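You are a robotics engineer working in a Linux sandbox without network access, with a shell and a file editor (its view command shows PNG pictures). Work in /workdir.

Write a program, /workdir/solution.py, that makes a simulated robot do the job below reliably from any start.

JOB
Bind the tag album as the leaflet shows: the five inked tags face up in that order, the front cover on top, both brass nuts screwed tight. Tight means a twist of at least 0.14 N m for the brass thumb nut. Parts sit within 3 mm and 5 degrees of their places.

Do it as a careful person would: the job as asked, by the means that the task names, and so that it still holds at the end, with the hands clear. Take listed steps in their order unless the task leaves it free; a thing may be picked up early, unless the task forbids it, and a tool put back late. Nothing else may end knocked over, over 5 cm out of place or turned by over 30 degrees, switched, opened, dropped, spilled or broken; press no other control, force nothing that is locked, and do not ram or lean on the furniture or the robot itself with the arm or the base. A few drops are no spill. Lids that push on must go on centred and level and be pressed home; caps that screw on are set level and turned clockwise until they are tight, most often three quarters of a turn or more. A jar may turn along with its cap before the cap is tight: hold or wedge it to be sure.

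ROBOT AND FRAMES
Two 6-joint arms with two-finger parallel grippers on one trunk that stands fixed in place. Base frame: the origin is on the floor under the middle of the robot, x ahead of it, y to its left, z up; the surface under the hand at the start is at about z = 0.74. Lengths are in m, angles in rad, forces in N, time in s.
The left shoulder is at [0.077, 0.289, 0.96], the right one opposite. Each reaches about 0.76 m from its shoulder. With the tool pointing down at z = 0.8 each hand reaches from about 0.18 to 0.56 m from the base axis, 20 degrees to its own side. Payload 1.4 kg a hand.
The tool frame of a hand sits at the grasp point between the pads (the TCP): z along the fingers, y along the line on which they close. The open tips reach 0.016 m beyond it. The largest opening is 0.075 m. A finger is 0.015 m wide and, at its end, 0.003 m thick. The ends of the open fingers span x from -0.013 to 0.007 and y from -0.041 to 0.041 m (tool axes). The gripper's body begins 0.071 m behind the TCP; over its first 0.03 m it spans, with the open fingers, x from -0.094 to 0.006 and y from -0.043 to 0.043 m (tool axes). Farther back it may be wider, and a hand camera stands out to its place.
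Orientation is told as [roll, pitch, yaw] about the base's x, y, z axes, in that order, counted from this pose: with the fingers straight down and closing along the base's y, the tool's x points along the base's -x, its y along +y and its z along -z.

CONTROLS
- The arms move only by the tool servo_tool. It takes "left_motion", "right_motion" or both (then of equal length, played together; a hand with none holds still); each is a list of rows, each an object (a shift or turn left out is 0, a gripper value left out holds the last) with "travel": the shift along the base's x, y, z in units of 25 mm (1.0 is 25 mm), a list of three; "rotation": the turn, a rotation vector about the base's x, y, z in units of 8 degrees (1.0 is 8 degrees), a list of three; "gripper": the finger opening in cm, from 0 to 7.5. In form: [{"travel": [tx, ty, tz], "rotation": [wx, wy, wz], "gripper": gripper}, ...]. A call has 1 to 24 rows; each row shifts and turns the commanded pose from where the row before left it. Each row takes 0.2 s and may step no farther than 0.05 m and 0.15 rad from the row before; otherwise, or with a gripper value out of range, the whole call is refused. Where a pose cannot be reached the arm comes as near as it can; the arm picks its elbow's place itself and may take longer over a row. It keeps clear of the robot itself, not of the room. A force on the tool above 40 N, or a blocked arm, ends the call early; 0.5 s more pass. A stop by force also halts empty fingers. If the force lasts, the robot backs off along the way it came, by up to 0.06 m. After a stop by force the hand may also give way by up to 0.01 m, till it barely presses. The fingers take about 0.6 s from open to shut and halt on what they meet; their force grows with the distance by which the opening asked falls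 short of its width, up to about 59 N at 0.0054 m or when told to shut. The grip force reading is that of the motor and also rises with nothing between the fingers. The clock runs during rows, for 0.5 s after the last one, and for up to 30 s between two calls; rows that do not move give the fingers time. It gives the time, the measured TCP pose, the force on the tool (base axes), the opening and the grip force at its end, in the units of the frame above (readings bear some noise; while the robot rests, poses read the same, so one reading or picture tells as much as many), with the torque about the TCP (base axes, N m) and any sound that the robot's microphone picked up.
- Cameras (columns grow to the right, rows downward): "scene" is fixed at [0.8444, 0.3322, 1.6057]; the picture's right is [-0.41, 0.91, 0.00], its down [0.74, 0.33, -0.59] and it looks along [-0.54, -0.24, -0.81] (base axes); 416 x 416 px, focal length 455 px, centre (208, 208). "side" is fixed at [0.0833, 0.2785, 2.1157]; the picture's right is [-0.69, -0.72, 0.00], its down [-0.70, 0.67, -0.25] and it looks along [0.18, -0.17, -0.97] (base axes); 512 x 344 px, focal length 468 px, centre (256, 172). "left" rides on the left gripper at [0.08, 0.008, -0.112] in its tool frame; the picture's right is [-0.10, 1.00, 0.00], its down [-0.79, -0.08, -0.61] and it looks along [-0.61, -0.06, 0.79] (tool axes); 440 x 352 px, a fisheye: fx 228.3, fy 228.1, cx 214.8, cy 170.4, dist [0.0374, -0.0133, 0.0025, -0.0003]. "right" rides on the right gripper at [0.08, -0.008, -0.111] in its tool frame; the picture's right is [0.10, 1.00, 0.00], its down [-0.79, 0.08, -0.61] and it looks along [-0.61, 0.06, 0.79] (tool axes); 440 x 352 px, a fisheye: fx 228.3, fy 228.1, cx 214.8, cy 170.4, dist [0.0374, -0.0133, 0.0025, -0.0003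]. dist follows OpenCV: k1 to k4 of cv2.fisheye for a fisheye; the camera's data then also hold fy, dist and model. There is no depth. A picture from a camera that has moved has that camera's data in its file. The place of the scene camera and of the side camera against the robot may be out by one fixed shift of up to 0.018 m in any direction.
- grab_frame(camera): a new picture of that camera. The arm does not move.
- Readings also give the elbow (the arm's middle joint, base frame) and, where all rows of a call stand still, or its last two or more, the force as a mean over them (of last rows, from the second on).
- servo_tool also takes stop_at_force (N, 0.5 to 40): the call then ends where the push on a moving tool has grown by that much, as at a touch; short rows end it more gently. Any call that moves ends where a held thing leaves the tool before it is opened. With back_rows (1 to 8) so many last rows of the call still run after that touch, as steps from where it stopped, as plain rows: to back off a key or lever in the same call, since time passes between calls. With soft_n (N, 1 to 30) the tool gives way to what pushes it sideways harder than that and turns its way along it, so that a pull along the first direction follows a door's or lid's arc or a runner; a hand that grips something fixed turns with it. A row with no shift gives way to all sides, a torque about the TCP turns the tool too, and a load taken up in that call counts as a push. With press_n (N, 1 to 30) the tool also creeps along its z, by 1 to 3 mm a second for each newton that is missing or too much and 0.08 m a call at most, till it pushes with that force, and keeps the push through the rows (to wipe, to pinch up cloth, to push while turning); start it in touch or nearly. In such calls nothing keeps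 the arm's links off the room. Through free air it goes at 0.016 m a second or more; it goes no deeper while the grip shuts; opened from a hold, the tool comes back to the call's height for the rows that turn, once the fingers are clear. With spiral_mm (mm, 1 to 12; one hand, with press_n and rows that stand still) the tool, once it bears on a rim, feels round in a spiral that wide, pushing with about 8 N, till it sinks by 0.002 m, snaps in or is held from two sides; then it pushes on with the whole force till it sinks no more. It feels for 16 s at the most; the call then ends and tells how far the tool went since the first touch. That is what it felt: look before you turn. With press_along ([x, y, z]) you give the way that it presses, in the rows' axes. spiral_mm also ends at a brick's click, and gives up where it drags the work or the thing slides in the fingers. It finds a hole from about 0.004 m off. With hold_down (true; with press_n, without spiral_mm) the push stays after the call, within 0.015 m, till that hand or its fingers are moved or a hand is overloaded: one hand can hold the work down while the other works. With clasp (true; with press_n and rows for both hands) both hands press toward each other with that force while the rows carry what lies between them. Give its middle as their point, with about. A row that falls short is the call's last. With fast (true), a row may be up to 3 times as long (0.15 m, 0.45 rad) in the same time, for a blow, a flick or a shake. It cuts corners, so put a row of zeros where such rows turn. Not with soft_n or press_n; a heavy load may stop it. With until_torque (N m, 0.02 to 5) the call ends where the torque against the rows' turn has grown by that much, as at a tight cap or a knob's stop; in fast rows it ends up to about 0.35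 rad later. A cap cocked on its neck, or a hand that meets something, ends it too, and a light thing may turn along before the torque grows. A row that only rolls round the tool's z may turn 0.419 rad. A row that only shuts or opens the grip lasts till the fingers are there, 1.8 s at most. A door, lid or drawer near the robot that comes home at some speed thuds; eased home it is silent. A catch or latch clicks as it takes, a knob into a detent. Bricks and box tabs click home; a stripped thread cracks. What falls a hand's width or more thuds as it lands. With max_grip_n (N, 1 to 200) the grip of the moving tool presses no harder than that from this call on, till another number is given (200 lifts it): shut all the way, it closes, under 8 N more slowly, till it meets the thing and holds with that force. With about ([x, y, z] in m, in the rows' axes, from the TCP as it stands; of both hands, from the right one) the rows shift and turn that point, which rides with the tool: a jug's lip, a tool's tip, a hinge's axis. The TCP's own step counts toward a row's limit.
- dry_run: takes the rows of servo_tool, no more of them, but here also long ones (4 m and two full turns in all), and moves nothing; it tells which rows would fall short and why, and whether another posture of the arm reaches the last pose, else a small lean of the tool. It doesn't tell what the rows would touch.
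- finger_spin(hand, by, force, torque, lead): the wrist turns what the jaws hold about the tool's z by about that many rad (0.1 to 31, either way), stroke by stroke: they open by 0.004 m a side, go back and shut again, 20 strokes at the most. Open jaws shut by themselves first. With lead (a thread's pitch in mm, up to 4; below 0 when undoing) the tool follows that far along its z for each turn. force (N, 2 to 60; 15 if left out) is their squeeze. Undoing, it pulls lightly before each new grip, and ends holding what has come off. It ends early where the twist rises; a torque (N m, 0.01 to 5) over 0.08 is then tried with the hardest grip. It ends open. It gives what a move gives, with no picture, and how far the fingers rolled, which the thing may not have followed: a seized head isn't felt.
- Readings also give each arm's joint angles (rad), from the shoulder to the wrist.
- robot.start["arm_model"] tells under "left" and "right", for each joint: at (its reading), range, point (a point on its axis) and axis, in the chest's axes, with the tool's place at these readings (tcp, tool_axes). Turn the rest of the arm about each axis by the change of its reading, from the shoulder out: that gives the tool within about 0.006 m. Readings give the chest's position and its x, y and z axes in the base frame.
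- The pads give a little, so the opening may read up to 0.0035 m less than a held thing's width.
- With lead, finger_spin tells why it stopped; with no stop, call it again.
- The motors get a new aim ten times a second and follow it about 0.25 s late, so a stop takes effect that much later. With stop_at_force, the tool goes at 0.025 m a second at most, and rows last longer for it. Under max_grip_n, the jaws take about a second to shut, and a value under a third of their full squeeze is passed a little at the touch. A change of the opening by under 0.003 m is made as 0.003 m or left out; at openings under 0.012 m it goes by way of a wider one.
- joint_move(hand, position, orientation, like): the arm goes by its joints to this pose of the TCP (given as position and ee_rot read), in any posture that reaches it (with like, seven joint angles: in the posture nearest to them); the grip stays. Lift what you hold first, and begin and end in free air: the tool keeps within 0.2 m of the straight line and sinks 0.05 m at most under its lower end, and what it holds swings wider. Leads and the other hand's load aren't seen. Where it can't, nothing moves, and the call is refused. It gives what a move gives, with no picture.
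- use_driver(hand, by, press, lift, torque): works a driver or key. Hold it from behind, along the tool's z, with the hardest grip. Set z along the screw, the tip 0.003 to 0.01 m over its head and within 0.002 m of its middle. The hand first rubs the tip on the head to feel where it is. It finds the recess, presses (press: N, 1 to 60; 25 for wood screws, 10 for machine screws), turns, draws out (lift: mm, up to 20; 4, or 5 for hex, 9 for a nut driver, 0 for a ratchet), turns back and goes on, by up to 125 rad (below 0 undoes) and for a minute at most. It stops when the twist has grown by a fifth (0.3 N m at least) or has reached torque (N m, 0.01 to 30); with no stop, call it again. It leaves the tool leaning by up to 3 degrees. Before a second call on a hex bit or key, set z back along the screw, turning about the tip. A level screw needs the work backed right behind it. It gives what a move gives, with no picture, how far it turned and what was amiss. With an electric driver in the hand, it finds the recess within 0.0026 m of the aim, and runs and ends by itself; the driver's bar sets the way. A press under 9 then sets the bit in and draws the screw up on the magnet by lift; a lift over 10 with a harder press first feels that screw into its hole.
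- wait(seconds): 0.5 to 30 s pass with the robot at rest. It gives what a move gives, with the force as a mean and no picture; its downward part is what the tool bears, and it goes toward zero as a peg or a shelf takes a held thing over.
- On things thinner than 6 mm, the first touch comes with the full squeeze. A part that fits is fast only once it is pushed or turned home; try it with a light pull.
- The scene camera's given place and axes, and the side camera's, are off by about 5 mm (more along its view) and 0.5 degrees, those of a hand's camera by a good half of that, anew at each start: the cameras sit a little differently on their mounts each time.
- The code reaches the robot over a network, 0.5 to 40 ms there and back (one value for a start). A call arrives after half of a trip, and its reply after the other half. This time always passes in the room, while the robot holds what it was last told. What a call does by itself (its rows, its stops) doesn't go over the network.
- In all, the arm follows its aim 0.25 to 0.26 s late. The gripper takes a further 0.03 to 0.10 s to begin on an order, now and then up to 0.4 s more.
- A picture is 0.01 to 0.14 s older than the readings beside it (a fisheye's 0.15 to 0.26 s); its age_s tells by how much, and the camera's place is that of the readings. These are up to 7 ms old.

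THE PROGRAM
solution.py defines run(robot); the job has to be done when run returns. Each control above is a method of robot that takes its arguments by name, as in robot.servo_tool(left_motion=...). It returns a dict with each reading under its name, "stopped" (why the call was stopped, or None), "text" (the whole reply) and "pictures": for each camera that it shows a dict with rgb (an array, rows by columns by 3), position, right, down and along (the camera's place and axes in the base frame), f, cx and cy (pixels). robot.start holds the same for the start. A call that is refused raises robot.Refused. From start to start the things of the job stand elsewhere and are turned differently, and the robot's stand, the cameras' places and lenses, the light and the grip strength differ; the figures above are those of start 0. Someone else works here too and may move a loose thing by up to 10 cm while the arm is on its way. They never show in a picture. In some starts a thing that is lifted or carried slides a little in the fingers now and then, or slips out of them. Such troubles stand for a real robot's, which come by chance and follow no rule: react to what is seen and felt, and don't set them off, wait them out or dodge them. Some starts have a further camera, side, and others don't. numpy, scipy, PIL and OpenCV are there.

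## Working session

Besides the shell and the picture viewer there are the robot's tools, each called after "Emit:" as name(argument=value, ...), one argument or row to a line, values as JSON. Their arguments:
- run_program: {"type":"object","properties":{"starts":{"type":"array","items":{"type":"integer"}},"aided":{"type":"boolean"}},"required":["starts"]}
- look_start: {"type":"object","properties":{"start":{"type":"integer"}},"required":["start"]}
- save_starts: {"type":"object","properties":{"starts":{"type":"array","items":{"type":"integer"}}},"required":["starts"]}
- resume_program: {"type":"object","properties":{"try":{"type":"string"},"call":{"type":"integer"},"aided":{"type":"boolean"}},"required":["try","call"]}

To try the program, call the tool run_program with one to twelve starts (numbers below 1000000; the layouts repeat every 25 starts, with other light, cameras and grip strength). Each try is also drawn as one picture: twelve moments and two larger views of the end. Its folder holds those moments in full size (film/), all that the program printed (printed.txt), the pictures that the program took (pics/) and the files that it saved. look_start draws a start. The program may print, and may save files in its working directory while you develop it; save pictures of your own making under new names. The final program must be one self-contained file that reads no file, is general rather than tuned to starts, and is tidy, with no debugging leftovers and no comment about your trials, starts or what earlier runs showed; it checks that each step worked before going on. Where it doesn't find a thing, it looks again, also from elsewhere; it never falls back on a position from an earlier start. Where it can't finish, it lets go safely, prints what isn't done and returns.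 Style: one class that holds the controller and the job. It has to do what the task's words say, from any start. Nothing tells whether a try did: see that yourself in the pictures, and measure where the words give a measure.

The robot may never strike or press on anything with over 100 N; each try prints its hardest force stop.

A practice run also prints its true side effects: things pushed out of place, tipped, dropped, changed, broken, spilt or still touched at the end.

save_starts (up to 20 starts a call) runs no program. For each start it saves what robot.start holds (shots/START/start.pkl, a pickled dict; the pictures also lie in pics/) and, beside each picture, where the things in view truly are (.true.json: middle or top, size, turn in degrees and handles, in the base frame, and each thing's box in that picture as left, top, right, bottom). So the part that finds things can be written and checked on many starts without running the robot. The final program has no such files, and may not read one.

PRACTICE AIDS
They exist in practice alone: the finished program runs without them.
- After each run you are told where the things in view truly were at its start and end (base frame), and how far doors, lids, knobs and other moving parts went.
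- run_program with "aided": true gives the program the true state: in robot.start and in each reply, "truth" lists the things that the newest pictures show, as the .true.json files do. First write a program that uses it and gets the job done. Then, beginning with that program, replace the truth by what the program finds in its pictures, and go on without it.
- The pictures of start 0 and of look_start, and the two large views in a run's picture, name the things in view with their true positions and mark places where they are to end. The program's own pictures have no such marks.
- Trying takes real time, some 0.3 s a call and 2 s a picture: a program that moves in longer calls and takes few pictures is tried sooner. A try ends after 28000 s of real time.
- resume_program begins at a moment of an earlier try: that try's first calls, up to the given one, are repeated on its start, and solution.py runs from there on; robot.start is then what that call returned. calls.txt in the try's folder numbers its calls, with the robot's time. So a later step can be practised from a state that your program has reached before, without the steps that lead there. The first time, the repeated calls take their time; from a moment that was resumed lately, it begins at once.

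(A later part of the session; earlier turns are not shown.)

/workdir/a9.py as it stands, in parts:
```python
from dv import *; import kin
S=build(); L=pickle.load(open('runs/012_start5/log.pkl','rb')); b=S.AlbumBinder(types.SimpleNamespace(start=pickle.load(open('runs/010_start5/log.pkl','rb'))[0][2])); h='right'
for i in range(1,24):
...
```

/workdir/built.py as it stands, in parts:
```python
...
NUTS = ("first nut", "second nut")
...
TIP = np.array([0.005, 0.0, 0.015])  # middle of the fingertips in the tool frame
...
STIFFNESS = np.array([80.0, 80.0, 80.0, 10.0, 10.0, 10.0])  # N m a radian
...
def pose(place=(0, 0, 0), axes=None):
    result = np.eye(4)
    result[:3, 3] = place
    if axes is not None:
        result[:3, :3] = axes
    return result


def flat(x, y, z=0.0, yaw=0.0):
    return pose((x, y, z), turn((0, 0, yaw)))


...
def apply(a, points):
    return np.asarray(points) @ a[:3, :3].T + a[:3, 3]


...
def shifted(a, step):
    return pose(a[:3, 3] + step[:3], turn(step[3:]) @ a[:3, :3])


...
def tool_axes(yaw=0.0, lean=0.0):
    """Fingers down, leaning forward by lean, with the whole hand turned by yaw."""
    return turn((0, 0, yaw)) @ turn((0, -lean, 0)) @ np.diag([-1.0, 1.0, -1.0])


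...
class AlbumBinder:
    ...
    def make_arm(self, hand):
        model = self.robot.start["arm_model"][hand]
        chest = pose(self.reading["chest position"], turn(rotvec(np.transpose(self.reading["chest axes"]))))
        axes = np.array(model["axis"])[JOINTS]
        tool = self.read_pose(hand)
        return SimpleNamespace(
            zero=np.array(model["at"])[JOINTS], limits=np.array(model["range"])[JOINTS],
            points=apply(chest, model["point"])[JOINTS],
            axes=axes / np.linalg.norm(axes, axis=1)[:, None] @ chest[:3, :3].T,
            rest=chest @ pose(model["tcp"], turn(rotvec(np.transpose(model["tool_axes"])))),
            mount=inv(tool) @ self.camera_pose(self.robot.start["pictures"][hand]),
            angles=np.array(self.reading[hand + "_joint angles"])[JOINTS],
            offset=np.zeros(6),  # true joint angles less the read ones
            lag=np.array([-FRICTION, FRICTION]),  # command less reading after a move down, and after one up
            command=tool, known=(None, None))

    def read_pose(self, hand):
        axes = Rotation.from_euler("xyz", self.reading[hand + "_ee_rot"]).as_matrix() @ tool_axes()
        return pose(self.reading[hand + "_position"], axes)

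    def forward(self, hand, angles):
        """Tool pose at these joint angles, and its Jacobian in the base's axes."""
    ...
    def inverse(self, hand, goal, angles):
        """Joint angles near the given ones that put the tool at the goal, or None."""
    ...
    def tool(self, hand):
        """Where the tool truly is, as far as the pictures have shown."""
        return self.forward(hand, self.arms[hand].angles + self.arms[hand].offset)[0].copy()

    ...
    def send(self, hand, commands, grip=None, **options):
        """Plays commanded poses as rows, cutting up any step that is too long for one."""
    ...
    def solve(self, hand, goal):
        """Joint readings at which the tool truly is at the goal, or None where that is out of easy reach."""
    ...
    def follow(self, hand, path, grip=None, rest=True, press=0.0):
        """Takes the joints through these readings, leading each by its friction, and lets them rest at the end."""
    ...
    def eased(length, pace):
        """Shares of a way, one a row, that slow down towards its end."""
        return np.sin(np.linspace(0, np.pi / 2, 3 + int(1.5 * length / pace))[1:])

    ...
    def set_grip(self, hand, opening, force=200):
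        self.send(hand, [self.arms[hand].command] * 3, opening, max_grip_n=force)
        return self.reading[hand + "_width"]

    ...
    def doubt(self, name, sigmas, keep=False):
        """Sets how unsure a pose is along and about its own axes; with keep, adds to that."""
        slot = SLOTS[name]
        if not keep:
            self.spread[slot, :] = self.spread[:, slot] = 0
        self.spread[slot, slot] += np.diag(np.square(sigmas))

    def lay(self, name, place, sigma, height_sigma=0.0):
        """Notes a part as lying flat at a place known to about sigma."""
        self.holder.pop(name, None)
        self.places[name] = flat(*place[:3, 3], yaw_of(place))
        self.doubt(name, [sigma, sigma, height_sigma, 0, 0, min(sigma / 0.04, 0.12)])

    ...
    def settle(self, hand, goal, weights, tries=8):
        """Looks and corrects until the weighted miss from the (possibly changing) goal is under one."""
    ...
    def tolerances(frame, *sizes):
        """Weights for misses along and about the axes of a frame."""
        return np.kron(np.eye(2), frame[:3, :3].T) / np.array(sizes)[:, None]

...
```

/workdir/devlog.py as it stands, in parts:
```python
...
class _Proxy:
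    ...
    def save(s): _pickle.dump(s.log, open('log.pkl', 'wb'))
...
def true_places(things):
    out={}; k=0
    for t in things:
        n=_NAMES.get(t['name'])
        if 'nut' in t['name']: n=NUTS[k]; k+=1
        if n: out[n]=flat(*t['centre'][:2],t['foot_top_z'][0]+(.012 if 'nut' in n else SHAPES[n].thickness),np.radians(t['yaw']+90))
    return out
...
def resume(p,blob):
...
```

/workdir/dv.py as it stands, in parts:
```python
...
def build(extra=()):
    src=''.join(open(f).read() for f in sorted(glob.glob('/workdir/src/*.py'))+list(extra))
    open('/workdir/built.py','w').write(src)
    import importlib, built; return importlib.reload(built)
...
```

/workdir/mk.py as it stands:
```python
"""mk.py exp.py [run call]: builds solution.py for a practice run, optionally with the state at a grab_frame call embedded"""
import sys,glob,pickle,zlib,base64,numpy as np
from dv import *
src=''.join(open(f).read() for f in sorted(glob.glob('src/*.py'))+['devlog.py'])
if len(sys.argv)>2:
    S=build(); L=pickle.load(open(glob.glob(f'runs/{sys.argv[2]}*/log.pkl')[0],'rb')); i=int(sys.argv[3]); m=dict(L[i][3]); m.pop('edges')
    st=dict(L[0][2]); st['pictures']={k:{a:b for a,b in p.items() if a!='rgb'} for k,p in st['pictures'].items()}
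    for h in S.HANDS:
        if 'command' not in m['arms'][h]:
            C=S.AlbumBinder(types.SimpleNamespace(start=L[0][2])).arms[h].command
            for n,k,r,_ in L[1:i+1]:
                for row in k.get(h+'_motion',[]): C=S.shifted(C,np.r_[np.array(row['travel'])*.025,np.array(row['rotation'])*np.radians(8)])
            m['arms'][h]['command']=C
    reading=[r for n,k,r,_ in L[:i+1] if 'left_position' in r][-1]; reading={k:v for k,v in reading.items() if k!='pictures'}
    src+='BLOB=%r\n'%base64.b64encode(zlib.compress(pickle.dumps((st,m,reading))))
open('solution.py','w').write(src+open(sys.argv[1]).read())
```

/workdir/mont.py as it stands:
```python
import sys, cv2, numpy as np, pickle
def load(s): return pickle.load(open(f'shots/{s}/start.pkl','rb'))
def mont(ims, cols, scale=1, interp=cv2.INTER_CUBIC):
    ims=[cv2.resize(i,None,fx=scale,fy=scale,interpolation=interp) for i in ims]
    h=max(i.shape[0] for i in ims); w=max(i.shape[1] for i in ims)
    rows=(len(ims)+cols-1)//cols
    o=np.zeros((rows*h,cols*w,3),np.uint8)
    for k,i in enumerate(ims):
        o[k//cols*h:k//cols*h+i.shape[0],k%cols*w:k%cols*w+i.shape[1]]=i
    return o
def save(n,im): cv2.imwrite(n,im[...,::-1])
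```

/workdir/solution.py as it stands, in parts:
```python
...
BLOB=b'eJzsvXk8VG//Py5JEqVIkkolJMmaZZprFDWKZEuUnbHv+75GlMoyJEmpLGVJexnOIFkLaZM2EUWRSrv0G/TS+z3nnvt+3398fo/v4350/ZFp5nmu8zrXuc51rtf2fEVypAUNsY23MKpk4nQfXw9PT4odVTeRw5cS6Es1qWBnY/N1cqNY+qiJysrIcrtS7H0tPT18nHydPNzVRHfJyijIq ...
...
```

View /workdir/v/a.png

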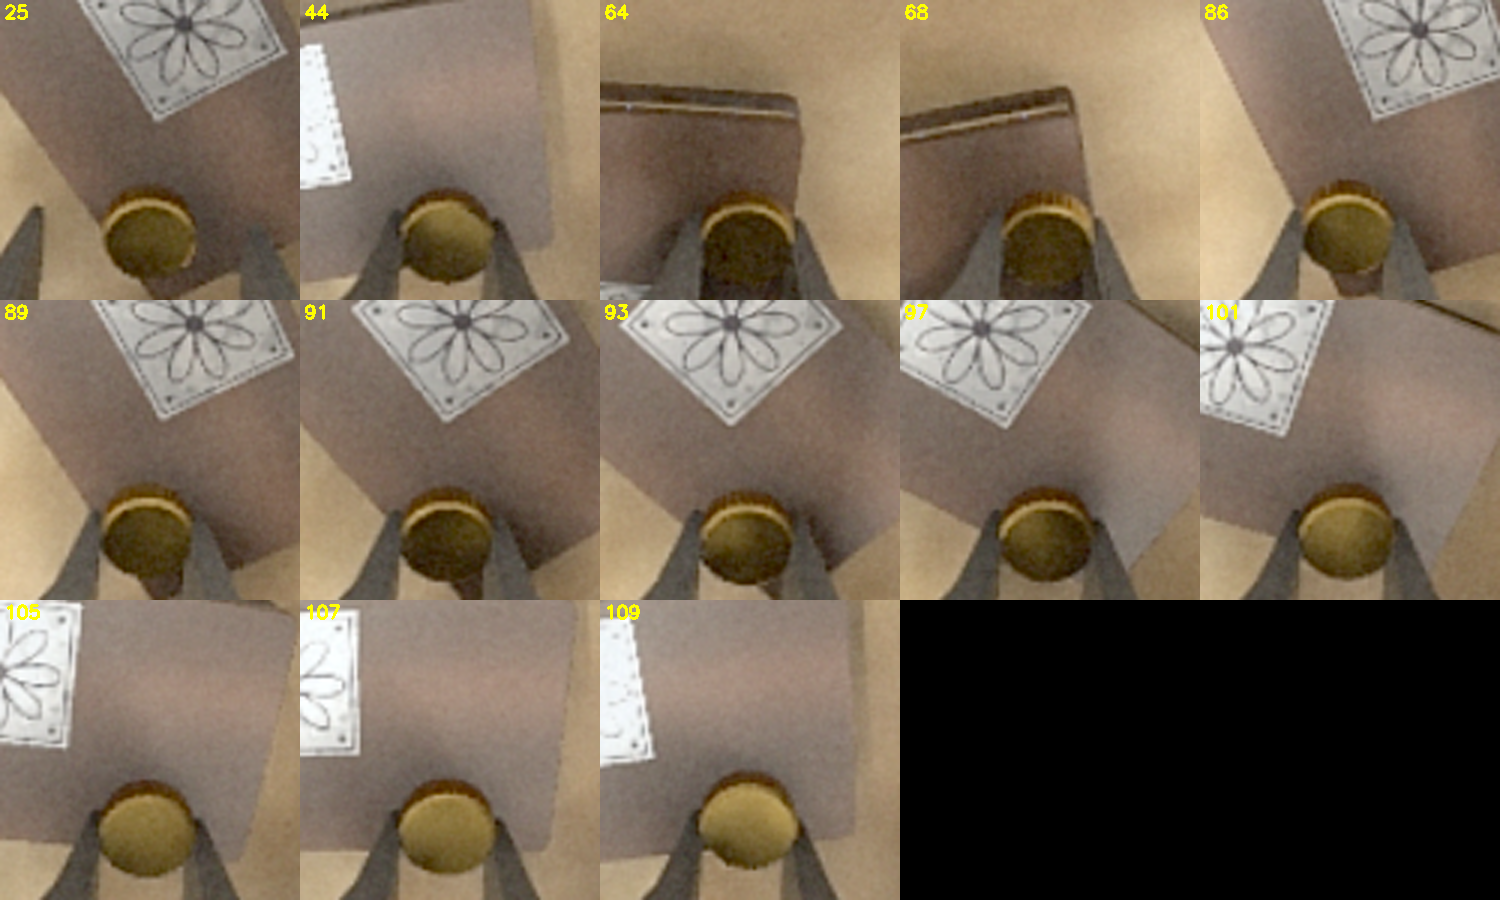

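```bash
cd /workdir; python - <<'E'
from dv import *
S=build()
for run,rng in (('018',range(1,75)),('017',range(1,20))):
    L=pickle.load(open(glob.glob(f'runs/{run}*/log.pkl')[0],'rb'))
    b=S.AlbumBinder(types.SimpleNamespace(start=L[0][2]))
    for i in rng:
        n,k,r,m=L[i]
        if n=='servo_tool':
            q=np.array(r['right_joint angles'])[S.JOINTS]; T=b.forward('right',q)[0]
            print(i,'q5 %.2f'%q[5],np.round(S.apply(T,[.002,0,.015])*1000,1),r['right_width'],r['right_wrist_force'][2],r['right_moment'][2],np.round(T[:2,2],3))
E
```

```text
3 q5 -1.52 [350.7 -32.4 766.7] 0.0454 -0.6 -0.01 [-0.01  0.01]
5 q5 -1.52 [350.9 -32.7 766.7] 0.0187 -1.0 0.01 [-0.01  0.01]
7 q5 -1.52 [349.1 -33.4 764.4] 0.0187 17.3 0.0 [-0.02  0.01]
8 q5 -1.14 [350.6 -33.9 764.3] 0.0187 21.0 0.04 [-0.02  0.  ]
9 q5 -0.78 [351.4 -34.6 763.7] 0.0187 21.1 0.05 [-0.03 -0.01]
10 q5 -0.42 [351.6 -35.  764.3] 0.0187 21.4 0.08 [-0.04 -0.01]
11 q5 -0.06 [352.7 -35.8 765.8] 0.0187 16.0 0.08 [-0.04  0.01]
12 q5 0.29 [352.6 -37.1 765.7] 0.0187 15.9 0.03 [-0.04  0.01]
13 q5 0.65 [352.4 -37.5 766.1] 0.0187 18.1 0.04 [-0.02  0.02]
14 q5 1.02 [352.5 -37.9 766. ] 0.0186 17.2 0.04 [-0.01  0.02]
15 q5 1.41 [351.3 -39.  765.4] 0.0186 17.7 0.07 [-0.01  0.01]
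16 q5 1.41 [351.3 -37.4 767.6] 0.0186 0.3 -0.02 [-0.01  0.02]
18 q5 1.41 [351.5 -37.2 767.6] 0.0446 -0.5 -0.03 [-0.01  0.02]
21 q5 -0.83 [350.1 -30.5 765.6] 0.0446 -1.4 -0.04 [-0.04  0.01]
22 q5 -1.53 [349.3 -29.4 765.4] 0.0446 -0.5 0.0 [-0.03  0.  ]
24 q5 -1.50 [352.1 -33.7 766.2] 0.0446 0.2 -0.04 [-0.02 -0.01]
26 q5 -1.50 [351.9 -33.9 766.3] 0.0187 0.2 -0.01 [-0.02 -0.01]
28 q5 -1.50 [350.7 -33.4 764.2] 0.0187 17.2 0.0 [-0.03 -0.01]
29 q5 -1.35 [350.8 -34.2 763.5] 0.0186 20.9 0.05 [-0.03 -0.01]
31 q5 -1.21 [350.8 -34.3 763. ] 0.0186 21.6 0.08 [-0.04 -0.02]
33 q5 -1.06 [351.3 -34.1 763. ] 0.0186 22.6 0.06 [-0.04 -0.03]
35 q5 -0.93 [351.4 -34.8 762.6] 0.0186 21.5 0.1 [-0.05 -0.04]
37 q5 -0.79 [351.3 -35.2 762.7] 0.0185 22.0 0.03 [-0.06 -0.04]
39 q5 -0.66 [352.3 -35.4 762.8] 0.0184 22.2 0.05 [-0.07 -0.05]
41 q5 -0.52 [352.2 -35.5 762.5] 0.0183 22.4 0.08 [-0.07 -0.05]
43 q5 -0.39 [352.5 -35.5 762.8] 0.0183 21.3 0.1 [-0.08 -0.06]
45 q5 -0.27 [352.6 -35.7 762.9] 0.0183 22.0 0.11 [-0.09 -0.06]
47 q5 -0.14 [352.7 -36.  762.2] 0.0183 22.1 0.11 [-0.1  -0.06]
49 q5 -0.02 [353.1 -36.1 763.7] 0.0183 17.9 0.12 [-0.11 -0.04]
51 q5 0.10 [353.3 -35.9 763.8] 0.0183 16.9 0.14 [-0.11 -0.03]
53 q5 0.21 [353.4 -37.1 764.1] 0.0183 16.9 0.21 [-0.11 -0.02]
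55 q5 0.33 [353.9 -37.1 764. ] 0.0183 17.8 0.18 [-0.1  -0.01]
57 q5 0.44 [353.5 -37.1 764.2] 0.0183 17.3 0.27 [-0.1 -0. ]
59 q5 0.56 [353.3 -37.4 763.8] 0.0183 15.6 0.18 [-0.09  0.01]
61 q5 0.67 [352.9 -37.7 763.8] 0.0183 17.3 0.17 [-0.08  0.03]
63 q5 0.79 [353.3 -37.8 763.6] 0.0183 17.0 0.18 [-0.07  0.04]
65 q5 0.92 [353.2 -37.9 763.7] 0.0184 16.3 0.14 [-0.05  0.04]
67 q5 1.03 [352.8 -37.8 763.5] 0.0184 17.4 0.24 [-0.04  0.05]
69 q5 1.16 [353.1 -40.6 762.7] 0.0184 17.3 0.22 [-0.02  0.04]
71 q5 1.29 [352.4 -42.6 762.9] 0.0185 16.6 0.28 [-0.01  0.04]
73 q5 1.29 [352.1 -40.9 764.9] 0.0184 0.4 0.02 [-0.01  0.04]
3 q5 -1.52 [350.6 -32.5 766.7] 0.0454 -0.3 0.0 [-0.01  0.01]
5 q5 -1.52 [350.9 -32.8 766.7] 0.0187 0.5 0.02 [-0.01  0.01]
7 q5 -1.52 [346.7 -35.6 762.1] 0.0187 23.5 -0.02 [-0.03  0.01]
8 q5 -1.29 [348.3 -35.  757.4] 0.0183 26.5 0.09 [-0.03  0.  ]
9 q5 -1.07 [348.6 -35.8 755.6] 0.0183 28.3 0.13 [-0.04 -0.01]
10 q5 -0.85 [349.1 -36.3 756.2] 0.0182 29.2 0.22 [-0.05 -0.01]
12 q5 -0.84 [349.2 -36.6 755.7] 0.0182 29.0 0.19 [-0.05 -0.01]
14 q5 -0.83 [349.3 -36.  755.6] 0.0182 29.5 0.19 [-0.05 -0.01]
16 q5 -0.82 [349.8 -36.3 756.4] 0.0182 28.9 0.2 [-0.05 -0.01]
18 q5 -0.82 [350.  -35.9 756.3] 0.0182 29.1 0.22 [-0.05 -0.01]
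```

```bash
cd /workdir; cat > exp15.py <<'E'

def run(robot):
    p=_Proxy(robot); b=resume(p,BLOB)
    try:
        n=NUTS[0]; h='right'; arm=b.arms[h]
        def truth():
            T=[r for _,_,r,_ in p.log if 'truth' in r][-1]['truth']
            return min([t for t in T if 'nut' in t['name']],key=lambda t:-t['centre'][1]),[t for t in T if 'back' in t['name']][0],[(t['centre'][:2],t['yaw']) for t in T if 'cover board' in t['name']]
        def tell(tag,look=True):
            r=b.reading; s=''
            if look:
                p.grab_frame(camera=h); N,B,C=truth(); s=(N['centre'][:2],'back',B['yaw'],'rel',(N['yaw']-B['yaw'])%360,C)
            print(tag,*s,'q5 %.0f'%np.degrees(arm.angles[5]),'F',r['right_wrist_force'],'Mz',r['right_moment'][2],'lag5',round((b.inverse(h,arm.command,arm.angles)-arm.angles)[5]*1000),r['right_width'],'z %.1f'%(1000*apply(b.tool(h),TIP)[2]),[v for k,v in r.items() if 'sound' in k],flush=True)
            return r['right_width']
        b.say=lambda *a:None
        def at(A,yaw): axes=tool_axes(yaw,0); return pose(A+[0,0,-.0075]-axes@[.002,0,.015],axes)
        def arc(A,y0,y1,press=0):
            b.follow(h,np.array([b.solve(h,at(A,y0+(y1-y0)*s)) for s in b.eased(abs(y1-y0),.12)]),rest=not press,press=press)
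        for stroke in range(5):
            p.grab_frame(camera=h); N,B,_=truth(); T=true_places(p.log[-1][2]['truth'])
            b.holder.pop(n,None); b.places.pop(n,None); b.places.pop('album back',None)
            A=np.array([*N['centre'][:2],.775])
            x,y=A[:2]-arm.points[0,:2]; head=np.arctan2(y,x)
            if stroke: arc(A,yaw,head+1.6)
            yaw=head+1.6
            b.lay('front cover',T['front cover'],.0005); b.doubt(h,[.01]*6,keep=True)
            k=len(p.log); ok=b.settle(h,lambda:at(A,yaw),b.tolerances(flat(0,0,0,head+1.6),.0015,.002,.0015,.035,.035,.1),4); print('   settle',ok,len(p.log)-k)
            b.set_grip(h,0,200); tell('grip')
            if stroke==0:
                A=np.array([.385,-.145,.775]); yaw=2.0
                b.follow(h,np.array([arm.angles+(b.solve(h,at(A,yaw))-arm.angles)*s for s in np.linspace(0,1,14)[1:]]),press=2); tell('dragged'); head=.45
            step=.5 if stroke<1 else .2
            while yaw-step>head-1.5:
                arc(A,yaw,yaw-step,4); yaw-=step
                if tell(f'{stroke}')<.017: return
            b.follow(h,np.array([arm.angles])); tell('relaxed'); b.set_grip(h,.045)
            if stroke==3: break
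    finally: p.save()
E
python mk.py exp15.py 016 166
```

```text
(no output)
```

Emit:
resume_program(
  try="016_start5",
  call=392,
  aided=true,
)

```text
start 5: the program ran to its end; ended at 746 s after 148 calls; force stops 0; side effects: none; picture: runs/019_start5/film.png
truly, at the start (base frame, m): album back middle [0.394, -0.055, 0.755], turned -101.0 degrees; blue album tag middle [0.348, 0.189, 0.757], turned -79.0 degrees; green album tag middle [0.483, 0.217, 0.757], turned -79.0 degrees; yellow album tag middle [0.365, 0.105, 0.757], turned -79.0 degrees; orange album tag middle [0.331, 0.274, 0.757], turned -79.0 degrees; pink album tag middle [0.37, -0.242, 0.757], turned -97.0 degrees; album front cover middle [0.36, -0.327, 0.758], turned -97.0 degrees; brass thumb nut middle [0.481, -0.261, 0.754], turned 83.0 degrees; brass thumb nut middle [0.483, -0.315, 0.754], turned 160.0 degrees; album tag board middle [0.408, 0.202, 0.748], turned -79.0 degrees; album cover board middle [0.422, -0.335, 0.748], turned -97.0 degrees; album leaflet middle [0.696, -0.079, 0.873], turned -85.0 degrees
truly, at the end (base frame, m): album back middle [0.43, -0.186, 0.755], turned -123.0 degrees; blue album tag middle [0.43, -0.186, 0.747], turned -123.0 degrees; green album tag middle [0.43, -0.186, 0.749], turned -123.0 degrees; yellow album tag middle [0.43, -0.186, 0.752], turned -123.0 degrees; orange album tag middle [0.429, -0.186, 0.754], turned -123.0 degrees; pink album tag middle [0.429, -0.186, 0.757], turned -123.0 degrees; album front cover middle [0.429, -0.186, 0.76], turned -123.0 degrees; brass thumb nut middle [0.411, -0.152, 0.769], turned 40.0 degrees; brass thumb nut middle [0.464, -0.347, 0.754], turned 164.0 degrees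; album cover board middle [0.405, -0.371, 0.748], turned -93.0 degrees; album leaflet middle [0.696, -0.079, 0.873], turned -85.0 degrees; album tag board middle [0.408, 0.202, 0.748], turned -79.0 degrees
 rel 164.0 [([0.405, -0.371], -93.0)] q5 59 F [4.1, 1.8, 1.7] Mz 0.07 lag5 16 0.0185 z 767.5 []
2 [0.399, -0.139] back 43.0 rel 165.0 [([0.405, -0.371], -93.0)] q5 70 F [3.5, 1.6, 2.1] Mz 0.11 lag5 18 0.0185 z 767.4 []
relaxed [0.399, -0.139] back 43.0 rel 165.0 [([0.405, -0.371], -93.0)] q5 70 F [-0.7, 1.2, -0.2] Mz -0.01 lag5 -2 0.0185 z 767.9 []
   settle True 5
grip [0.402, -0.137] back 44.0 rel 165.0 [([0.405, -0.371], -93.0)] q5 -90 F [0.9, 0.9, 0.8] Mz 0.01 lag5 2 0.0188 z 767.9 []
3 [0.404, -0.134] back 34.0 rel 165.0 [([0.405, -0.371], -93.0)] q5 -80 F [-4.6, -1.3, 6.2] Mz 0.1 lag5 19 0.0188 z 767.6 []
3 [0.407, -0.131] back 24.0 rel 164.0 [([0.405, -0.371], -93.0)] q5 -69 F [-2.6, 2.6, 4.2] Mz 0.04 lag5 22 0.0188 z 766.8 []
3 [0.411, -0.132] back 12.0 rel 164.0 [([0.405, -0.371], -93.0)] q5 -59 F [-2.4, 0.5, 5.0] Mz 0.12 lag5 24 0.0188 z 766.6 []
3 [0.413, -0.134] back 0.0 rel 164.0 [([0.405, -0.371], -93.0)] q5 -48 F [-3.4, -0.6, 4.3] Mz 0.11 lag5 17 0.0188 z 766.3 []
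3 [0.416, -0.133] back -10.0 rel 164.0 [([0.405, -0.371], -93.0)] q5 -38 F [-3.6, -0.2, 5.2] Mz 0.08 lag5 23 0.0188 z 766.4 []
3 [0.42, -0.133] back -22.0 rel 164.0 [([0.405, -0.371], -93.0)] q5 -27 F [-1.9, 0.3, 3.6] Mz 0.15 lag5 23 0.0188 z 766.3 []
3 [0.419, -0.136] back -33.0 rel 164.0 [([0.405, -0.371], -93.0)] q5 -17 F [-3.2, 0.1, 4.1] Mz 0.2 lag5 24 0.0188 z 766.3 []
3 [0.421, -0.138] back -44.0 rel 163.0 [([0.405, -0.371], -93.0)] q5 -7 F [-2.3, -0.1, 3.2] Mz 0.18 lag5 22 0.0188 z 765.8 []
3 [0.424, -0.142] back -56.0 rel 164.0 [([0.405, -0.371], -93.0)] q5 3 F [5.8, 2.6, 2.0] Mz 0.14 lag5 20 0.0188 z 766.5 []
3 [0.422, -0.147] back -67.0 rel 163.0 [([0.405, -0.371], -93.0)] q5 14 F [5.3, 2.2, 0.4] Mz 0.13 lag5 17 0.0188 z 766.1 []
3 [0.423, -0.148] back -78.0 rel 163.0 [([0.405, -0.371], -93.0)] q5 24 F [5.7, 2.2, 1.6] Mz 0.13 lag5 20 0.0188 z 765.6 []
3 [0.421, -0.15] back -90.0 rel 163.0 [([0.405, -0.371], -93.0)] q5 34 F [6.1, 1.6, 1.9] Mz 0.12 lag5 21 0.0188 z 765.8 []
3 [0.418, -0.152] back -101.0 rel 163.0 [([0.405, -0.371], -93.0)] q5 45 F [5.4, 2.4, 1.6] Mz 0.12 lag5 16 0.0187 z 765.6 []
3 [0.415, -0.152] back -112.0 rel 162.0 [([0.405, -0.371], -93.0)] q5 56 F [4.6, 3.4, 2.5] Mz 0.07 lag5 14 0.0187 z 765.8 []
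3 [0.411, -0.152] back -123.0 rel 163.0 [([0.405, -0.371], -93.0)] q5 67 F [3.0, 1.7, 1.3] Mz 0.15 lag5 24 0.0187 z 766.0 []
relaxed [0.411, -0.152] back -123.0 rel 163.0 [([0.405, -0.371], -93.0)] q5 67 F [-1.2, -0.3, -0.7] Mz -0.02 lag5 1 0.0187 z 765.7 []
```

```bash
cd /workdir; d=$(ls -d runs/* | tail -1); echo $d; cut -c1-190 $d/printed.txt | head -42
```

```text
runs/019_start5
   settle True 3
grip [0.352, -0.034] back -101.0 rel 114.0 [([0.422, -0.335], -97.0)] q5 -86 F [0.3, -0.3, -1.0] Mz 0.01 lag5 2 0.0187 z 767.9 []
dragged [0.386, -0.141] back -86.0 rel 81.0 [([0.422, -0.335], -97.0)] q5 -84 F [0.1, -0.2, 0.8] Mz 0.01 lag5 2 0.0187 z 767.0 []
0 [0.385, -0.14] back -86.0 rel 53.0 [([0.422, -0.335], -97.0)] q5 -56 F [-2.4, 0.1, 4.8] Mz 0.02 lag5 9 0.0187 z 766.5 []
0 [0.386, -0.141] back -86.0 rel 24.0 [([0.422, -0.335], -97.0)] q5 -31 F [-2.0, -1.2, 4.6] Mz 0.01 lag5 17 0.0187 z 766.2 []
0 [0.384, -0.143] back -91.0 rel 1.0 [([0.422, -0.335], -97.0)] q5 -5 F [-3.6, -1.1, 5.3] Mz 0.05 lag5 14 0.0187 z 766.7 []
0 [0.385, -0.144] back -91.0 rel 332.0 [([0.422, -0.335], -97.0)] q5 20 F [3.5, 0.8, 1.3] Mz 0.04 lag5 17 0.0187 z 767.1 []
0 [0.385, -0.144] back -91.0 rel 303.0 [([0.422, -0.335], -97.0)] q5 46 F [3.7, 0.6, 1.8] Mz 0.03 lag5 16 0.0187 z 767.5 []
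0 [0.385, -0.143] back -92.0 rel 275.0 [([0.422, -0.335], -97.0)] q5 74 F [3.7, 1.9, 1.7] Mz 0.04 lag5 9 0.0187 z 767.0 []
relaxed [0.385, -0.143] back -92.0 rel 275.0 [([0.422, -0.335], -97.0)] q5 74 F [-1.4, -0.3, 0.0] Mz 0.0 lag5 0 0.0187 z 766.9 []
   settle True 1
grip [0.386, -0.143] back -92.0 rel 275.0 [([0.422, -0.335], -97.0)] q5 -86 F [0.8, 0.7, 0.4] Mz 0.0 lag5 -5 0.0184 z 767.5 []
1 [0.386, -0.143] back -92.0 rel 265.0 [([0.422, -0.335], -97.0)] q5 -76 F [-2.4, -0.6, 3.9] Mz 0.03 lag5 12 0.0184 z 766.8 []
1 [0.386, -0.143] back -92.0 rel 254.0 [([0.422, -0.335], -97.0)] q5 -65 F [-4.3, -1.3, 4.1] Mz 0.06 lag5 11 0.0184 z 766.7 []
1 [0.386, -0.142] back -94.0 rel 244.0 [([0.422, -0.335], -97.0)] q5 -54 F [-2.4, -2.1, 3.3] Mz 0.08 lag5 13 0.0184 z 766.7 []
1 [0.385, -0.144] back -100.0 rel 239.0 [([0.422, -0.335], -97.0)] q5 -44 F [-4.0, -0.9, 5.0] Mz 0.08 lag5 14 0.0184 z 766.4 []
1 [0.384, -0.143] back -102.0 rel 230.0 [([0.422, -0.335], -97.0)] q5 -33 F [-5.2, -2.4, 4.2] Mz 0.1 lag5 12 0.0184 z 766.0 []
1 [0.384, -0.144] back -102.0 rel 219.0 [([0.422, -0.335], -97.0)] q5 -24 F [-3.1, -1.8, 4.9] Mz 0.12 lag5 21 0.0184 z 766.1 []
1 [0.384, -0.143] back -102.0 rel 209.0 [([0.422, -0.335], -97.0)] q5 -13 F [-2.0, -1.6, 3.9] Mz 0.11 lag5 21 0.0183 z 765.9 []
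1 [0.384, -0.143] back -102.0 rel 198.0 [([0.422, -0.335], -97.0)] q5 -3 F [-3.7, -1.9, 4.6] Mz 0.17 lag5 23 0.0182 z 765.8 []
1 [0.384, -0.143] back -103.0 rel 189.0 [([0.422, -0.335], -97.0)] q5 6 F [2.1, 0.9, 0.3] Mz 0.22 lag5 29 0.0182 z 766.8 []
1 [0.385, -0.142] back -104.0 rel 179.0 [([0.422, -0.335], -97.0)] q5 16 F [4.0, 2.0, 1.6] Mz 0.25 lag5 34 0.0183 z 766.3 []
1 [0.386, -0.14] back -106.0 rel 171.0 [([0.421, -0.337], -97.0)] q5 27 F [4.1, 2.1, 0.9] Mz 0.26 lag5 35 0.0183 z 766.4 []
1 [0.388, -0.139] back -114.0 rel 168.0 [([0.418, -0.346], -96.0)] q5 37 F [4.9, 1.8, 1.9] Mz 0.28 lag5 33 0.0183 z 766.0 []
1 [0.388, -0.141] back -124.0 rel 167.0 [([0.411, -0.359], -95.0)] q5 47 F [4.4, 1.7, 1.1] Mz 0.27 lag5 37 0.0182 z 766.3 []
1 [0.391, -0.14] back -136.0 rel 167.0 [([0.407, -0.367], -94.0)] q5 59 F [4.1, 1.8, -0.6] Mz 0.2 lag5 22 0.0182 z 766.6 []
1 [0.39, -0.138] back -147.0 rel 167.0 [([0.406, -0.37], -93.0)] q5 70 F [4.2, 2.2, 0.9] Mz 0.2 lag5 20 0.0182 z 766.6 []
relaxed [0.39, -0.138] back -147.0 rel 166.0 [([0.406, -0.37], -93.0)] q5 70 F [-1.9, 0.5, -1.0] Mz -0.01 lag5 -1 0.0182 z 766.5 []
   settle True 5
grip [0.391, -0.138] back -147.0 rel 167.0 [([0.406, -0.37], -93.0)] q5 -88 F [0.1, 0.7, 0.8] Mz -0.06 lag5 1 0.0186 z 768.2 []
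2 [0.393, -0.138] back -156.0 rel 166.0 [([0.405, -0.371], -93.0)] q5 -78 F [-2.2, -1.3, 4.7] Mz 0.2 lag5 39 0.0186 z 767.5 []
2 [0.389, -0.137] back -168.0 rel 165.0 [([0.405, -0.371], -93.0)] q5 -66 F [-2.8, -1.3, 4.9] Mz 0.08 lag5 17 0.0186 z 767.7 []
2 [0.387, -0.136] back -179.0 rel 165.0 [([0.405, -0.371], -93.0)] q5 -55 F [-2.6, -0.7, 5.2] Mz 0.17 lag5 23 0.0186 z 767.6 []
2 [0.395, -0.136] back 169.0 rel 165.0 [([0.405, -0.371], -93.0)] q5 -44 F [-3.5, -2.2, 5.1] Mz 0.06 lag5 15 0.0185 z 767.3 []
2 [0.392, -0.136] back 157.0 rel 166.0 [([0.405, -0.371], -93.0)] q5 -34 F [-4.4, -0.7, 4.8] Mz 0.07 lag5 13 0.0185 z 767.3 []
2 [0.395, -0.138] back 146.0 rel 165.0 [([0.405, -0.371], -93.0)] q5 -24 F [-2.8, -0.8, 4.6] Mz 0.1 lag5 23 0.0185 z 767.2 []
2 [0.393, -0.136] back 135.0 rel 165.0 [([0.405, -0.371], -93.0)] q5 -13 F [-4.3, -1.7, 5.0] Mz 0.11 lag5 13 0.0185 z 767.4 []
2 [0.396, -0.139] back 123.0 rel 165.0 [([0.405, -0.371], -93.0)] q5 -4 F [-1.8, -1.2, 3.4] Mz 0.07 lag5 22 0.0185 z 767.6 []
2 [0.395, -0.14] back 112.0 rel 165.0 [([0.405, -0.371], -93.0)] q5 6 F [5.0, 1.7, 2.7] Mz 0.16 lag5 25 0.0185 z 767.9 []
2 [0.395, -0.139] back 100.0 rel 165.0 [([0.405, -0.371], -93.0)] q5 17 F [2.4, 0.4, 0.3] Mz 0.05 lag5 16 0.0185 z 768.0 []
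2 [0.395, -0.14] back 89.0 rel 165.0 [([0.405, -0.371], -93.0)] q5 27 F [4.7, 2.3, 2.1] Mz 0.1 lag5 18 0.0185 z 768.0 []
2 [0.397, -0.139] back 78.0 rel 165.0 [([0.405, -0.371], -93.0)] q5 37 F [4.3, 1.8, 3.3] Mz 0.18 lag5 26 0.0185 z 768.1 []
```

```bash
cd /workdir; python - <<'E'
s=open('exp15.py').read()
a=s.index("            if stroke==0:"); z=s.index("            b.follow(h,np.array([arm.angles])); tell('relaxed')")
s=s[:a]+'''            b.follow(h,np.array([arm.angles]),rest=False,press=16); tell('pressed',False)
            path=np.array([b.solve(h,at(A,yaw-3.1*s)) for s in np.linspace(0,1,24)[1:]])
            steps=np.diff([arm.angles,*path],axis=0)
            aims=path+np.where(steps>0,arm.lag[1],arm.lag[0])+np.array([-16*b.forward(h,q)[1][2]/STIFFNESS for q in path])
            k=len(p.log); b.send(h,[b.forward(h,q)[0] for q in aims][:23 if stroke<2 else 8],until_torque=.2 if stroke<3 else .3); print(len(p.log)-k,[len(l[1]['right_motion']) for l in p.log[k:]],b.reading['time_s'],b.reading['text'][-200:].split('\\n')[-1])
            if b.reading['stopped']: arm.command=b.read_pose(h)
            tell('turned'); yaw=np.arctan2(-b.tool(h)[0,1],b.tool(h)[1,1])
            r=p.wait(seconds=1.0); print('wait',r['right_moment'],r['right_wrist_force'],[l for l in r['text'].split('\\n') if 'mean' in l])
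            r=p.wait(seconds=1.0); print('wait',r['right_moment'],r['right_wrist_force'])
            r=p.wait(seconds=1.0); print('wait',r['right_moment'],r['right_wrist_force'])
'''+s[z:]
s=s.replace(",C)",")")
open('exp16.py','w').write(s)
E
python mk.py exp16.py 016 166
```

```text
(no output)
```

Emit:
resume_program(
  try="016_start5",
  call=392,
  aided=true,
)

```text
start 5: the program ran to its end; ended at 698 s after 81 calls; force stops 0; side effects: none; picture: runs/020_start5/film.png
truly, at the start (base frame, m): album back middle [0.394, -0.055, 0.755], turned -101.0 degrees; blue album tag middle [0.348, 0.189, 0.757], turned -79.0 degrees; green album tag middle [0.483, 0.217, 0.757], turned -79.0 degrees; yellow album tag middle [0.365, 0.105, 0.757], turned -79.0 degrees; orange album tag middle [0.331, 0.274, 0.757], turned -79.0 degrees; pink album tag middle [0.37, -0.242, 0.757], turned -97.0 degrees; album front cover middle [0.36, -0.327, 0.758], turned -97.0 degrees; brass thumb nut middle [0.481, -0.261, 0.754], turned 83.0 degrees; brass thumb nut middle [0.483, -0.315, 0.754], turned 160.0 degrees; album tag board middle [0.408, 0.202, 0.748], turned -79.0 degrees; album cover board middle [0.422, -0.335, 0.748], turned -97.0 degrees; album leaflet middle [0.696, -0.079, 0.873], turned -85.0 degrees
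truly, at the end (base frame, m): album back middle [0.413, -0.045, 0.755], turned -59.0 degrees; blue album tag middle [0.412, -0.045, 0.747], turned -59.0 degrees; green album tag middle [0.412, -0.045, 0.749], turned -59.0 degrees; yellow album tag middle [0.412, -0.045, 0.752], turned -59.0 degrees; orange album tag middle [0.412, -0.045, 0.754], turned -59.0 degrees; pink album tag middle [0.413, -0.046, 0.757], turned -59.0 degrees; album front cover middle [0.412, -0.046, 0.76], turned -59.0 degrees; brass thumb nut middle [0.374, -0.047, 0.769], turned 109.0 degrees; brass thumb nut middle [0.483, -0.315, 0.754], turned 160.0 degrees; album tag board middle [0.408, 0.202, 0.748], turned -79.0 degrees; album cover board middle [0.422, -0.335, 0.748], turned -97.0 degrees; album leaflet middle [0.696, -0.079, 0.873], turned -85.0 degrees
 rel 168.0 q5 12 F [-4.0, -4.5, -1.3] Mz -0.09 lag5 547 0.0183 z 797.1 []
   ! 37 servo_tool None ['right hand out of reach, approached as far as the arm can: row 1 (row 1: joint 6 at its end (1 is at the shoulder); short by 0.005 m and 0.105 rad)']
   ! 40 servo_tool None ['right hand out of reach, approached as far as the arm can: row 1 (row 1: joint 6 at its end (1 is at the shoulder); short by 0.01 m and 0.105 rad)']
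   ! 43 servo_tool None ['right hand out of reach, approached as far as the arm can: row 1 (row 1: joint 6 at its end (1 is at the shoulder); short by 0.013 m and 0.105 rad)']
   ! 46 servo_tool None ['right hand out of reach, approached as far as the arm can: row 1 (row 1: joint 6 at its end (1 is at the shoulder); short by 0.014 m and 0.122 rad)']
   settle False 13
grip [0.362, -0.014] back -68.0 rel 168.0 q5 -117 F [-2.7, -4.0, 0.4] Mz -0.02 lag5 326 0.0 z 817.1 []
   ! 51 servo_tool None ['right hand out of reach, approached as far as the arm can: row 1 (row 1: joint 6 at its end (1 is at the shoulder); short by 0.009 m and 0.157 rad)']
pressed q5 -117 F [-1.8, -3.3, -0.3] Mz -0.02 lag5 4 0.0 z 817.1 []
1 [14] 665.5 chest axes: [[1.0, 0.0, 0.0], [0.0, 1.0, 0.0], [0.0, 0.0, 1.0]]
turned [0.362, -0.014] back -68.0 rel 168.0 q5 -29 F [-5.9, -6.6, 1.4] Mz 0.02 lag5 20 0.0 z 774.0 []
wait [0.07, -0.07, 0.03] [-4.9, -5.6, 0.7] ['left_mean force: [-0.13, -0.07, -0.1]', 'right_mean force: [-5.72, -5.59, 0.54]']
wait [0.05, -0.05, 0.05] [-4.7, -5.8, 0.5]
wait [0.05, -0.02, 0.06] [-4.8, -5.7, 0.1]
   ! 57 servo_tool None ['right hand out of reach, approached as far as the arm can: row 1 (row 1: joint 4 at its end (1 is at the shoulder); short by 0.028 m and 0.052 rad)']
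relaxed [0.362, -0.014] back -68.0 rel 168.0 q5 -28 F [-4.3, -5.0, 0.7] Mz 0.03 lag5 -2 0.0 z 780.8 []
   settle False 9
grip [0.363, -0.038] back -61.0 rel 168.0 q5 -87 F [1.8, 1.3, -0.5] Mz 0.01 lag5 -15 0.0 z 765.7 []
pressed q5 -86 F [0.6, 1.0, 6.7] Mz 0.03 lag5 -11 0.0 z 741.3 []
1 [10] 690.2 chest axes: [[1.0, 0.0, 0.0001], [0.0, 1.0, 0.0], [-0.0001, 0.0, 1.0]]
turned [0.365, -0.043] back -60.0 rel 168.0 q5 -28 F [-5.5, -2.1, 5.7] Mz 0.06 lag5 18 0.0 z 741.8 []
wait [0.12, -0.04, 0.07] [-5.9, -1.5, 6.9] ['left_mean force: [-0.11, -0.01, 0.03]', 'right_mean force: [-5.42, -2.08, 6.2]']
wait [0.08, -0.05, 0.07] [-5.9, -1.6, 6.6]
wait [0.08, -0.04, 0.07] [-6.3, -1.9, 6.7]
relaxed [0.365, -0.043] back -60.0 rel 168.0 q5 -27 F [-3.2, -2.9, 0.5] Mz -0.03 lag5 -21 0.0 z 745.7 []
```

```bash
cd /workdir; d=$(ls -d runs/* | tail -1); echo $d; cut -c1-230 $d/printed.txt | head -24
```

```text
runs/020_start5
   settle True 3
grip [0.352, -0.034] back -101.0 rel 114.0 q5 -86 F [0.3, -0.3, -1.0] Mz 0.01 lag5 2 0.0187 z 767.9 []
pressed q5 -86 F [1.1, 1.0, 12.8] Mz 0.0 lag5 0 0.0187 z 765.8 []
2 [24, 1] 605.1 chest axes: [[1.0, 0.0, 0.0002], [0.0, 1.0, 0.0], [-0.0002, 0.0, 1.0]]
turned [0.351, -0.034] back -101.0 rel 300.0 q5 76 F [2.1, 2.0, 12.4] Mz 0.04 lag5 26 0.0187 z 765.6 []
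wait [-0.05, 0.06, 0.08] [2.7, 2.2, 12.4] ['left_mean force: [-0.28, -0.1, 0.09]', 'right_mean force: [1.79, 2.42, 12.71]']
wait [-0.05, 0.14, 0.02] [2.5, 2.9, 12.6]
wait [-0.04, 0.08, 0.05] [2.2, 2.5, 11.9]
relaxed [0.352, -0.035] back -101.0 rel 299.0 q5 77 F [-2.4, -1.8, 0.1] Mz 0.0 lag5 -12 0.0187 z 767.1 []
   settle True 1
grip [0.352, -0.035] back -101.0 rel 299.0 q5 -87 F [-1.5, -2.0, -0.1] Mz -0.02 lag5 -1 0.0185 z 767.0 []
pressed q5 -87 F [1.0, 1.1, 12.9] Mz -0.02 lag5 -1 0.0185 z 765.2 []
   ! 24 servo_tool stopped in row 21 (right hand): the torque grew by the amount asked; the commanded pose is now the measured one []
2 [24, 1] 633.6 chest axes: [[1.0, 0.0, 0.0], [0.0, 1.0, 0.0], [0.0, 0.0, 1.0]]
turned [0.351, -0.035] back -103.0 rel 168.0 q5 43 F [4.2, 2.5, 2.4] Mz 0.16 lag5 614 0.0183 z 767.0 []
wait [0.06, 0.04, 0.13] [3.7, 2.6, 4.1] ['left_mean force: [-0.32, 0.05, 0.03]', 'right_mean force: [3.66, 2.18, 3.12]']
wait [0.07, 0.03, 0.11] [3.3, 2.9, 2.6]
wait [0.04, 0.02, 0.08] [3.3, 2.2, 1.7]
relaxed [0.363, -0.016] back -69.0 rel 168.0 q5 12 F [-4.0, -4.5, -1.3] Mz -0.09 lag5 547 0.0183 z 797.1 []
   ! 37 servo_tool None ['right hand out of reach, approached as far as the arm can: row 1 (row 1: joint 6 at its end (1 is at the shoulder); short by 0.005 m and 0.105 rad)']
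   ! 40 servo_tool None ['right hand out of reach, approached as far as the arm can: row 1 (row 1: joint 6 at its end (1 is at the shoulder); short by 0.01 m and 0.105 rad)']
   ! 43 servo_tool None ['right hand out of reach, approached as far as the arm can: row 1 (row 1: joint 6 at its end (1 is at the shoulder); short by 0.013 m and 0.105 rad)']
   ! 46 servo_tool None ['right hand out of reach, approached as far as the arm can: row 1 (row 1: joint 6 at its end (1 is at the shoulder); short by 0.014 m and 0.122 rad)']
   settle False 13
```

```bash
cd /workdir; python - <<'E'
from dv import *
S=build()
def go(run,hand,C0=None,show=()):
    L=pickle.load(open(glob.glob(f'runs/{run}*/log.pkl')[0],'rb'))
    b=S.AlbumBinder(types.SimpleNamespace(start=L[0][2])); C=b.arms[hand].command if C0 is None else C0; out=[]
    for i,(n,k,r,m) in enumerate(L):
        if n in('servo_tool','wait'):
            for row in k.get(hand+'_motion',[]): C=S.shifted(C,np.r_[np.array(row['travel'])*.025,np.array(row['rotation'])*np.radians(8)])
            b.reading=r
            if r['stopped']: C=b.read_pose(hand); print('stop',i)
            q=np.array(r[hand+'_joint angles'])[S.JOINTS]; J=b.forward(hand,q)[1]
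            w=np.r_[r[hand+'_wrist_force'],r[hand+'_moment']]; est=-J.T@w/S.STIFFNESS
            qc=b.inverse(hand,C,q)
            if qc is None: continue
            out.append(np.r_[qc-q,est])
            if i in show: print(i,np.round((qc-q)*1000),np.round(est*1000),np.round((qc-q-est)*1000))
    return np.array(out)*1000
for h in S.HANDS:
    o=go('010',h); print(h,len(o),'mean',(o[:,:6]-o[:,6:]).mean(0),'sd',(o[:,:6]-o[:,6:]).std(0),'slope',[round(np.polyfit(o[:,j],o[:,6+j],1)[0],2) for j in range(6)])
L=pickle.load(open('runs/016_start5/log.pkl','rb'))
C0=L[166][3]['arms']['right']['command']
go('020','right',C0,range(0,33)); go('018','right',C0,range(104,122))
E
```

```text
left 97 mean [ 3.53  2.42 -3.63 -1.96 -0.59  2.54] sd [ 4.15  7.79  5.63 27.71  8.93  4.98] slope [np.float64(-0.04), np.float64(0.06), np.float64(0.35), np.float64(-0.11), np.float64(1.43), np.float64(-0.42)]
right 97 mean [ -3.29  -3.54  -2.45 -10.14  -2.3   -1.06] sd [ 3.09  4.73  3.1  16.28  8.78  3.65] slope [np.float64(0.07), np.float64(0.07), np.float64(0.75), np.float64(2.25), np.float64(-0.22), np.float64(-0.21)]
3 [-0. -2.  0. -4. -4.  2.] [-3. -4. -2. -0. 10. -4.] [  3.   2.   3.  -4. -14.   5.]
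5 [-0. -2.  0. -5. -4.  2.] [ 2. -5. -3. -2. -4.  1.] [-2.  3.  3. -3.  0.  1.]
7 [ -0.  69.  40.  -5. -62.   0.] [  0.  61.  38.  19. -74.   6.] [ -1.   8.   2. -24.  12.  -6.]
8 [ -9.  41.  52. -39.  75.  36.] [ 4. 66. 43. 33. 47. -4.] [-13. -24.   9. -72.  28.  40.]
9 [-10.  43.  47. -27.  76.  26.] [-1. 62. 43. 45. 62. -9.] [ -9. -19.   4. -72.  14.  35.]
11 [-10.  44.  44. -25.  76.  10.] [-0. 64. 47. 64. 56. -7.] [ -9. -20.  -2. -89.  19.  17.]
12 [-10.  46.  42. -25.  76.  10.] [ -3.  65.  47.  63.  73. -15.] [ -7. -19.  -5. -88.   3.  25.]
13 [-10.  46.  42. -25.  76.  10.] [ -3.  61.  44.  58.  65. -10.] [ -7. -15.  -2. -83.  11.  20.]
14 [ -2.   3.  -3.  -5.   6. -12.] [ -1.  -6. -14. -70.   1.  13.] [ -1.   9.  11.  64.   5. -25.]
16 [ -2.   3.  -3.  -4.   6. -12.] [ 2.  1.  2. 13. -0. -6.] [ -4.   3.  -5. -17.   6.  -6.]
18 [  9. -41.  28. -33.   0. -28.] [  5.   5.  21. 125. -18.  20.] [   4.  -47.    8. -158.   18.  -48.]
19 [ 1. -1. -1. -2.  0. -1.] [ 0. -3.  1. 16.  2.  2.] [  0.   2.  -1. -18.  -2.  -3.]
21 [ 1. -3.  1. -4.  0. -1.] [  3.  -5. -12. -55.  -1. -13.] [-2.  3. 13. 51.  1. 12.]
23 [ -2.  71.  37.  -9. -60.  -1.] [ -0.  62.  39.  19. -68.   3.] [ -2.   9.  -1. -27.   8.  -5.]
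stop 24
24 [2. 0. 0. 1. 2. 2.] [  2.   4.  -3. -32.  -6.  -9.] [-0. -4.  4. 32.  8. 10.]
25 [ -2. -17.  34. -17.  10.  77.] [  3.  23.  29. 118.   1.   3.] [  -4.  -40.    5. -135.    9.   74.]
27 [ -2. -16.  30. -16.  10.  57.] [ 1. 29. 30. 96. 17. -0.] [  -3.  -45.   -0. -113.   -7.   58.]
28 [ -2. -16.  30. -16.  10.  54.] [-1. 22. 26. 99. 21. -4.] [  -1.  -38.    4. -115.  -10.   58.]
29 [ -2. -16.  28. -16.  10.  52.] [ 2. 17. 22. 91.  5. -3.] [  -4.  -33.    6. -107.    5.   56.]
30 [  8.  17. -18.  19. -25.  23.] [   4.  -17.  -28. -137.  -23.    1.] [  4.  34.   9. 156.  -2.  23.]
32 [  8.  17.  -8.  13. -25.  24.] [  -2.   -8.  -19. -107.   -2.    2.] [ 10.  25.  10. 120. -23.  22.]
104 [ -21.  118.   39. -126.  -69.   38.] [ -12.   94.   34. -180.  -41.   21.] [ -9.  24.   5.  54. -28.  17.]
106 [ -21.  114.   43. -139.  -63.   39.] [ -10.   94.   34. -182.  -43.   26.] [-10.  21.  10.  43. -19.  13.]
108 [ -17.  114.   43. -140.  -55.   21.] [ -12.  103.   41. -174.  -32.    7.] [ -5.  11.   2.  34. -23.  15.]
stop 110
110 [-0.  3. -3.  2.  2. -0.] [ -1.  11.   4. -14.  -1.   2.] [ 1. -8. -7. 16.  3. -2.]
112 [ -9. -11.   6. -67.  11.  14.] [-5. 12.  8.  4. 16. -2.] [ -5. -22.  -2. -71.  -4.  16.]
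114 [ -9.   1.  -9. -56.  25.  16.] [ -6.  13.   5. -22.  24.  -1.] [ -3. -12. -14. -34.   2.  17.]
116 [-10.   5. -18. -45.  31.  14.] [  -1.    2.  -12. -112.    7.    5.] [-10.   2.  -7.  67.  24.   9.]
118 [ -9.  10. -19. -13.  27.  18.] [  -2.   -2.  -14. -110.    9.    9.] [-7. 12. -5. 97. 17.  9.]
120 [ -8.  21. -26.   4.  19.  10.] [  -6.  -11.  -19. -115.   22.   12.] [ -1.  32.  -7. 119.  -3.  -1.]
```

```bash
cd /workdir; python - <<'E'
from dv import *
L=pickle.load(open('runs/010_start5/log.pkl','rb'))
idx=[i for i,l in enumerate(L) if l[0]=='grab_frame']
print(idx)
ims=[]
for i in (2,4,8,12,18,26):
    j=min(idx,key=lambda k:abs(k-i)); p=list(L[j][2]['pictures'].values())[0]['rgb']; im=p.copy(); cv2.putText(im,str(j),(4,18),0,.6,(255,255,0),2); ims.append(im)
save('v/a.png',mont(ims,3,1.2))
E
```

```text
[2, 4, 6, 8, 10, 12, 13, 14, 15, 16, 18, 20, 22, 24, 26, 28, 30, 32, 34, 36, 38, 40, 42, 44, 46, 48, 50, 52, 54, 56, 58, 60, 62, 64, 66, 68, 70, 72, 74, 76, 78, 80, 82, 84, 86, 88, 90, 92, 94, 96, 98, 100, 102, 104, 106, 108, 110, 112, 114, 116, 118, 120, 122, 124, 126, 129, 131, 133, 135, 137, 139, 141, 143, 145, 147, 149, 151, 153, 155, 157, 159, 161, 163, 165, 167, 169, 171, 173, 175, 177, 179, 181, 183, 185, 187, 189, 191, 193, 195, 197]
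```

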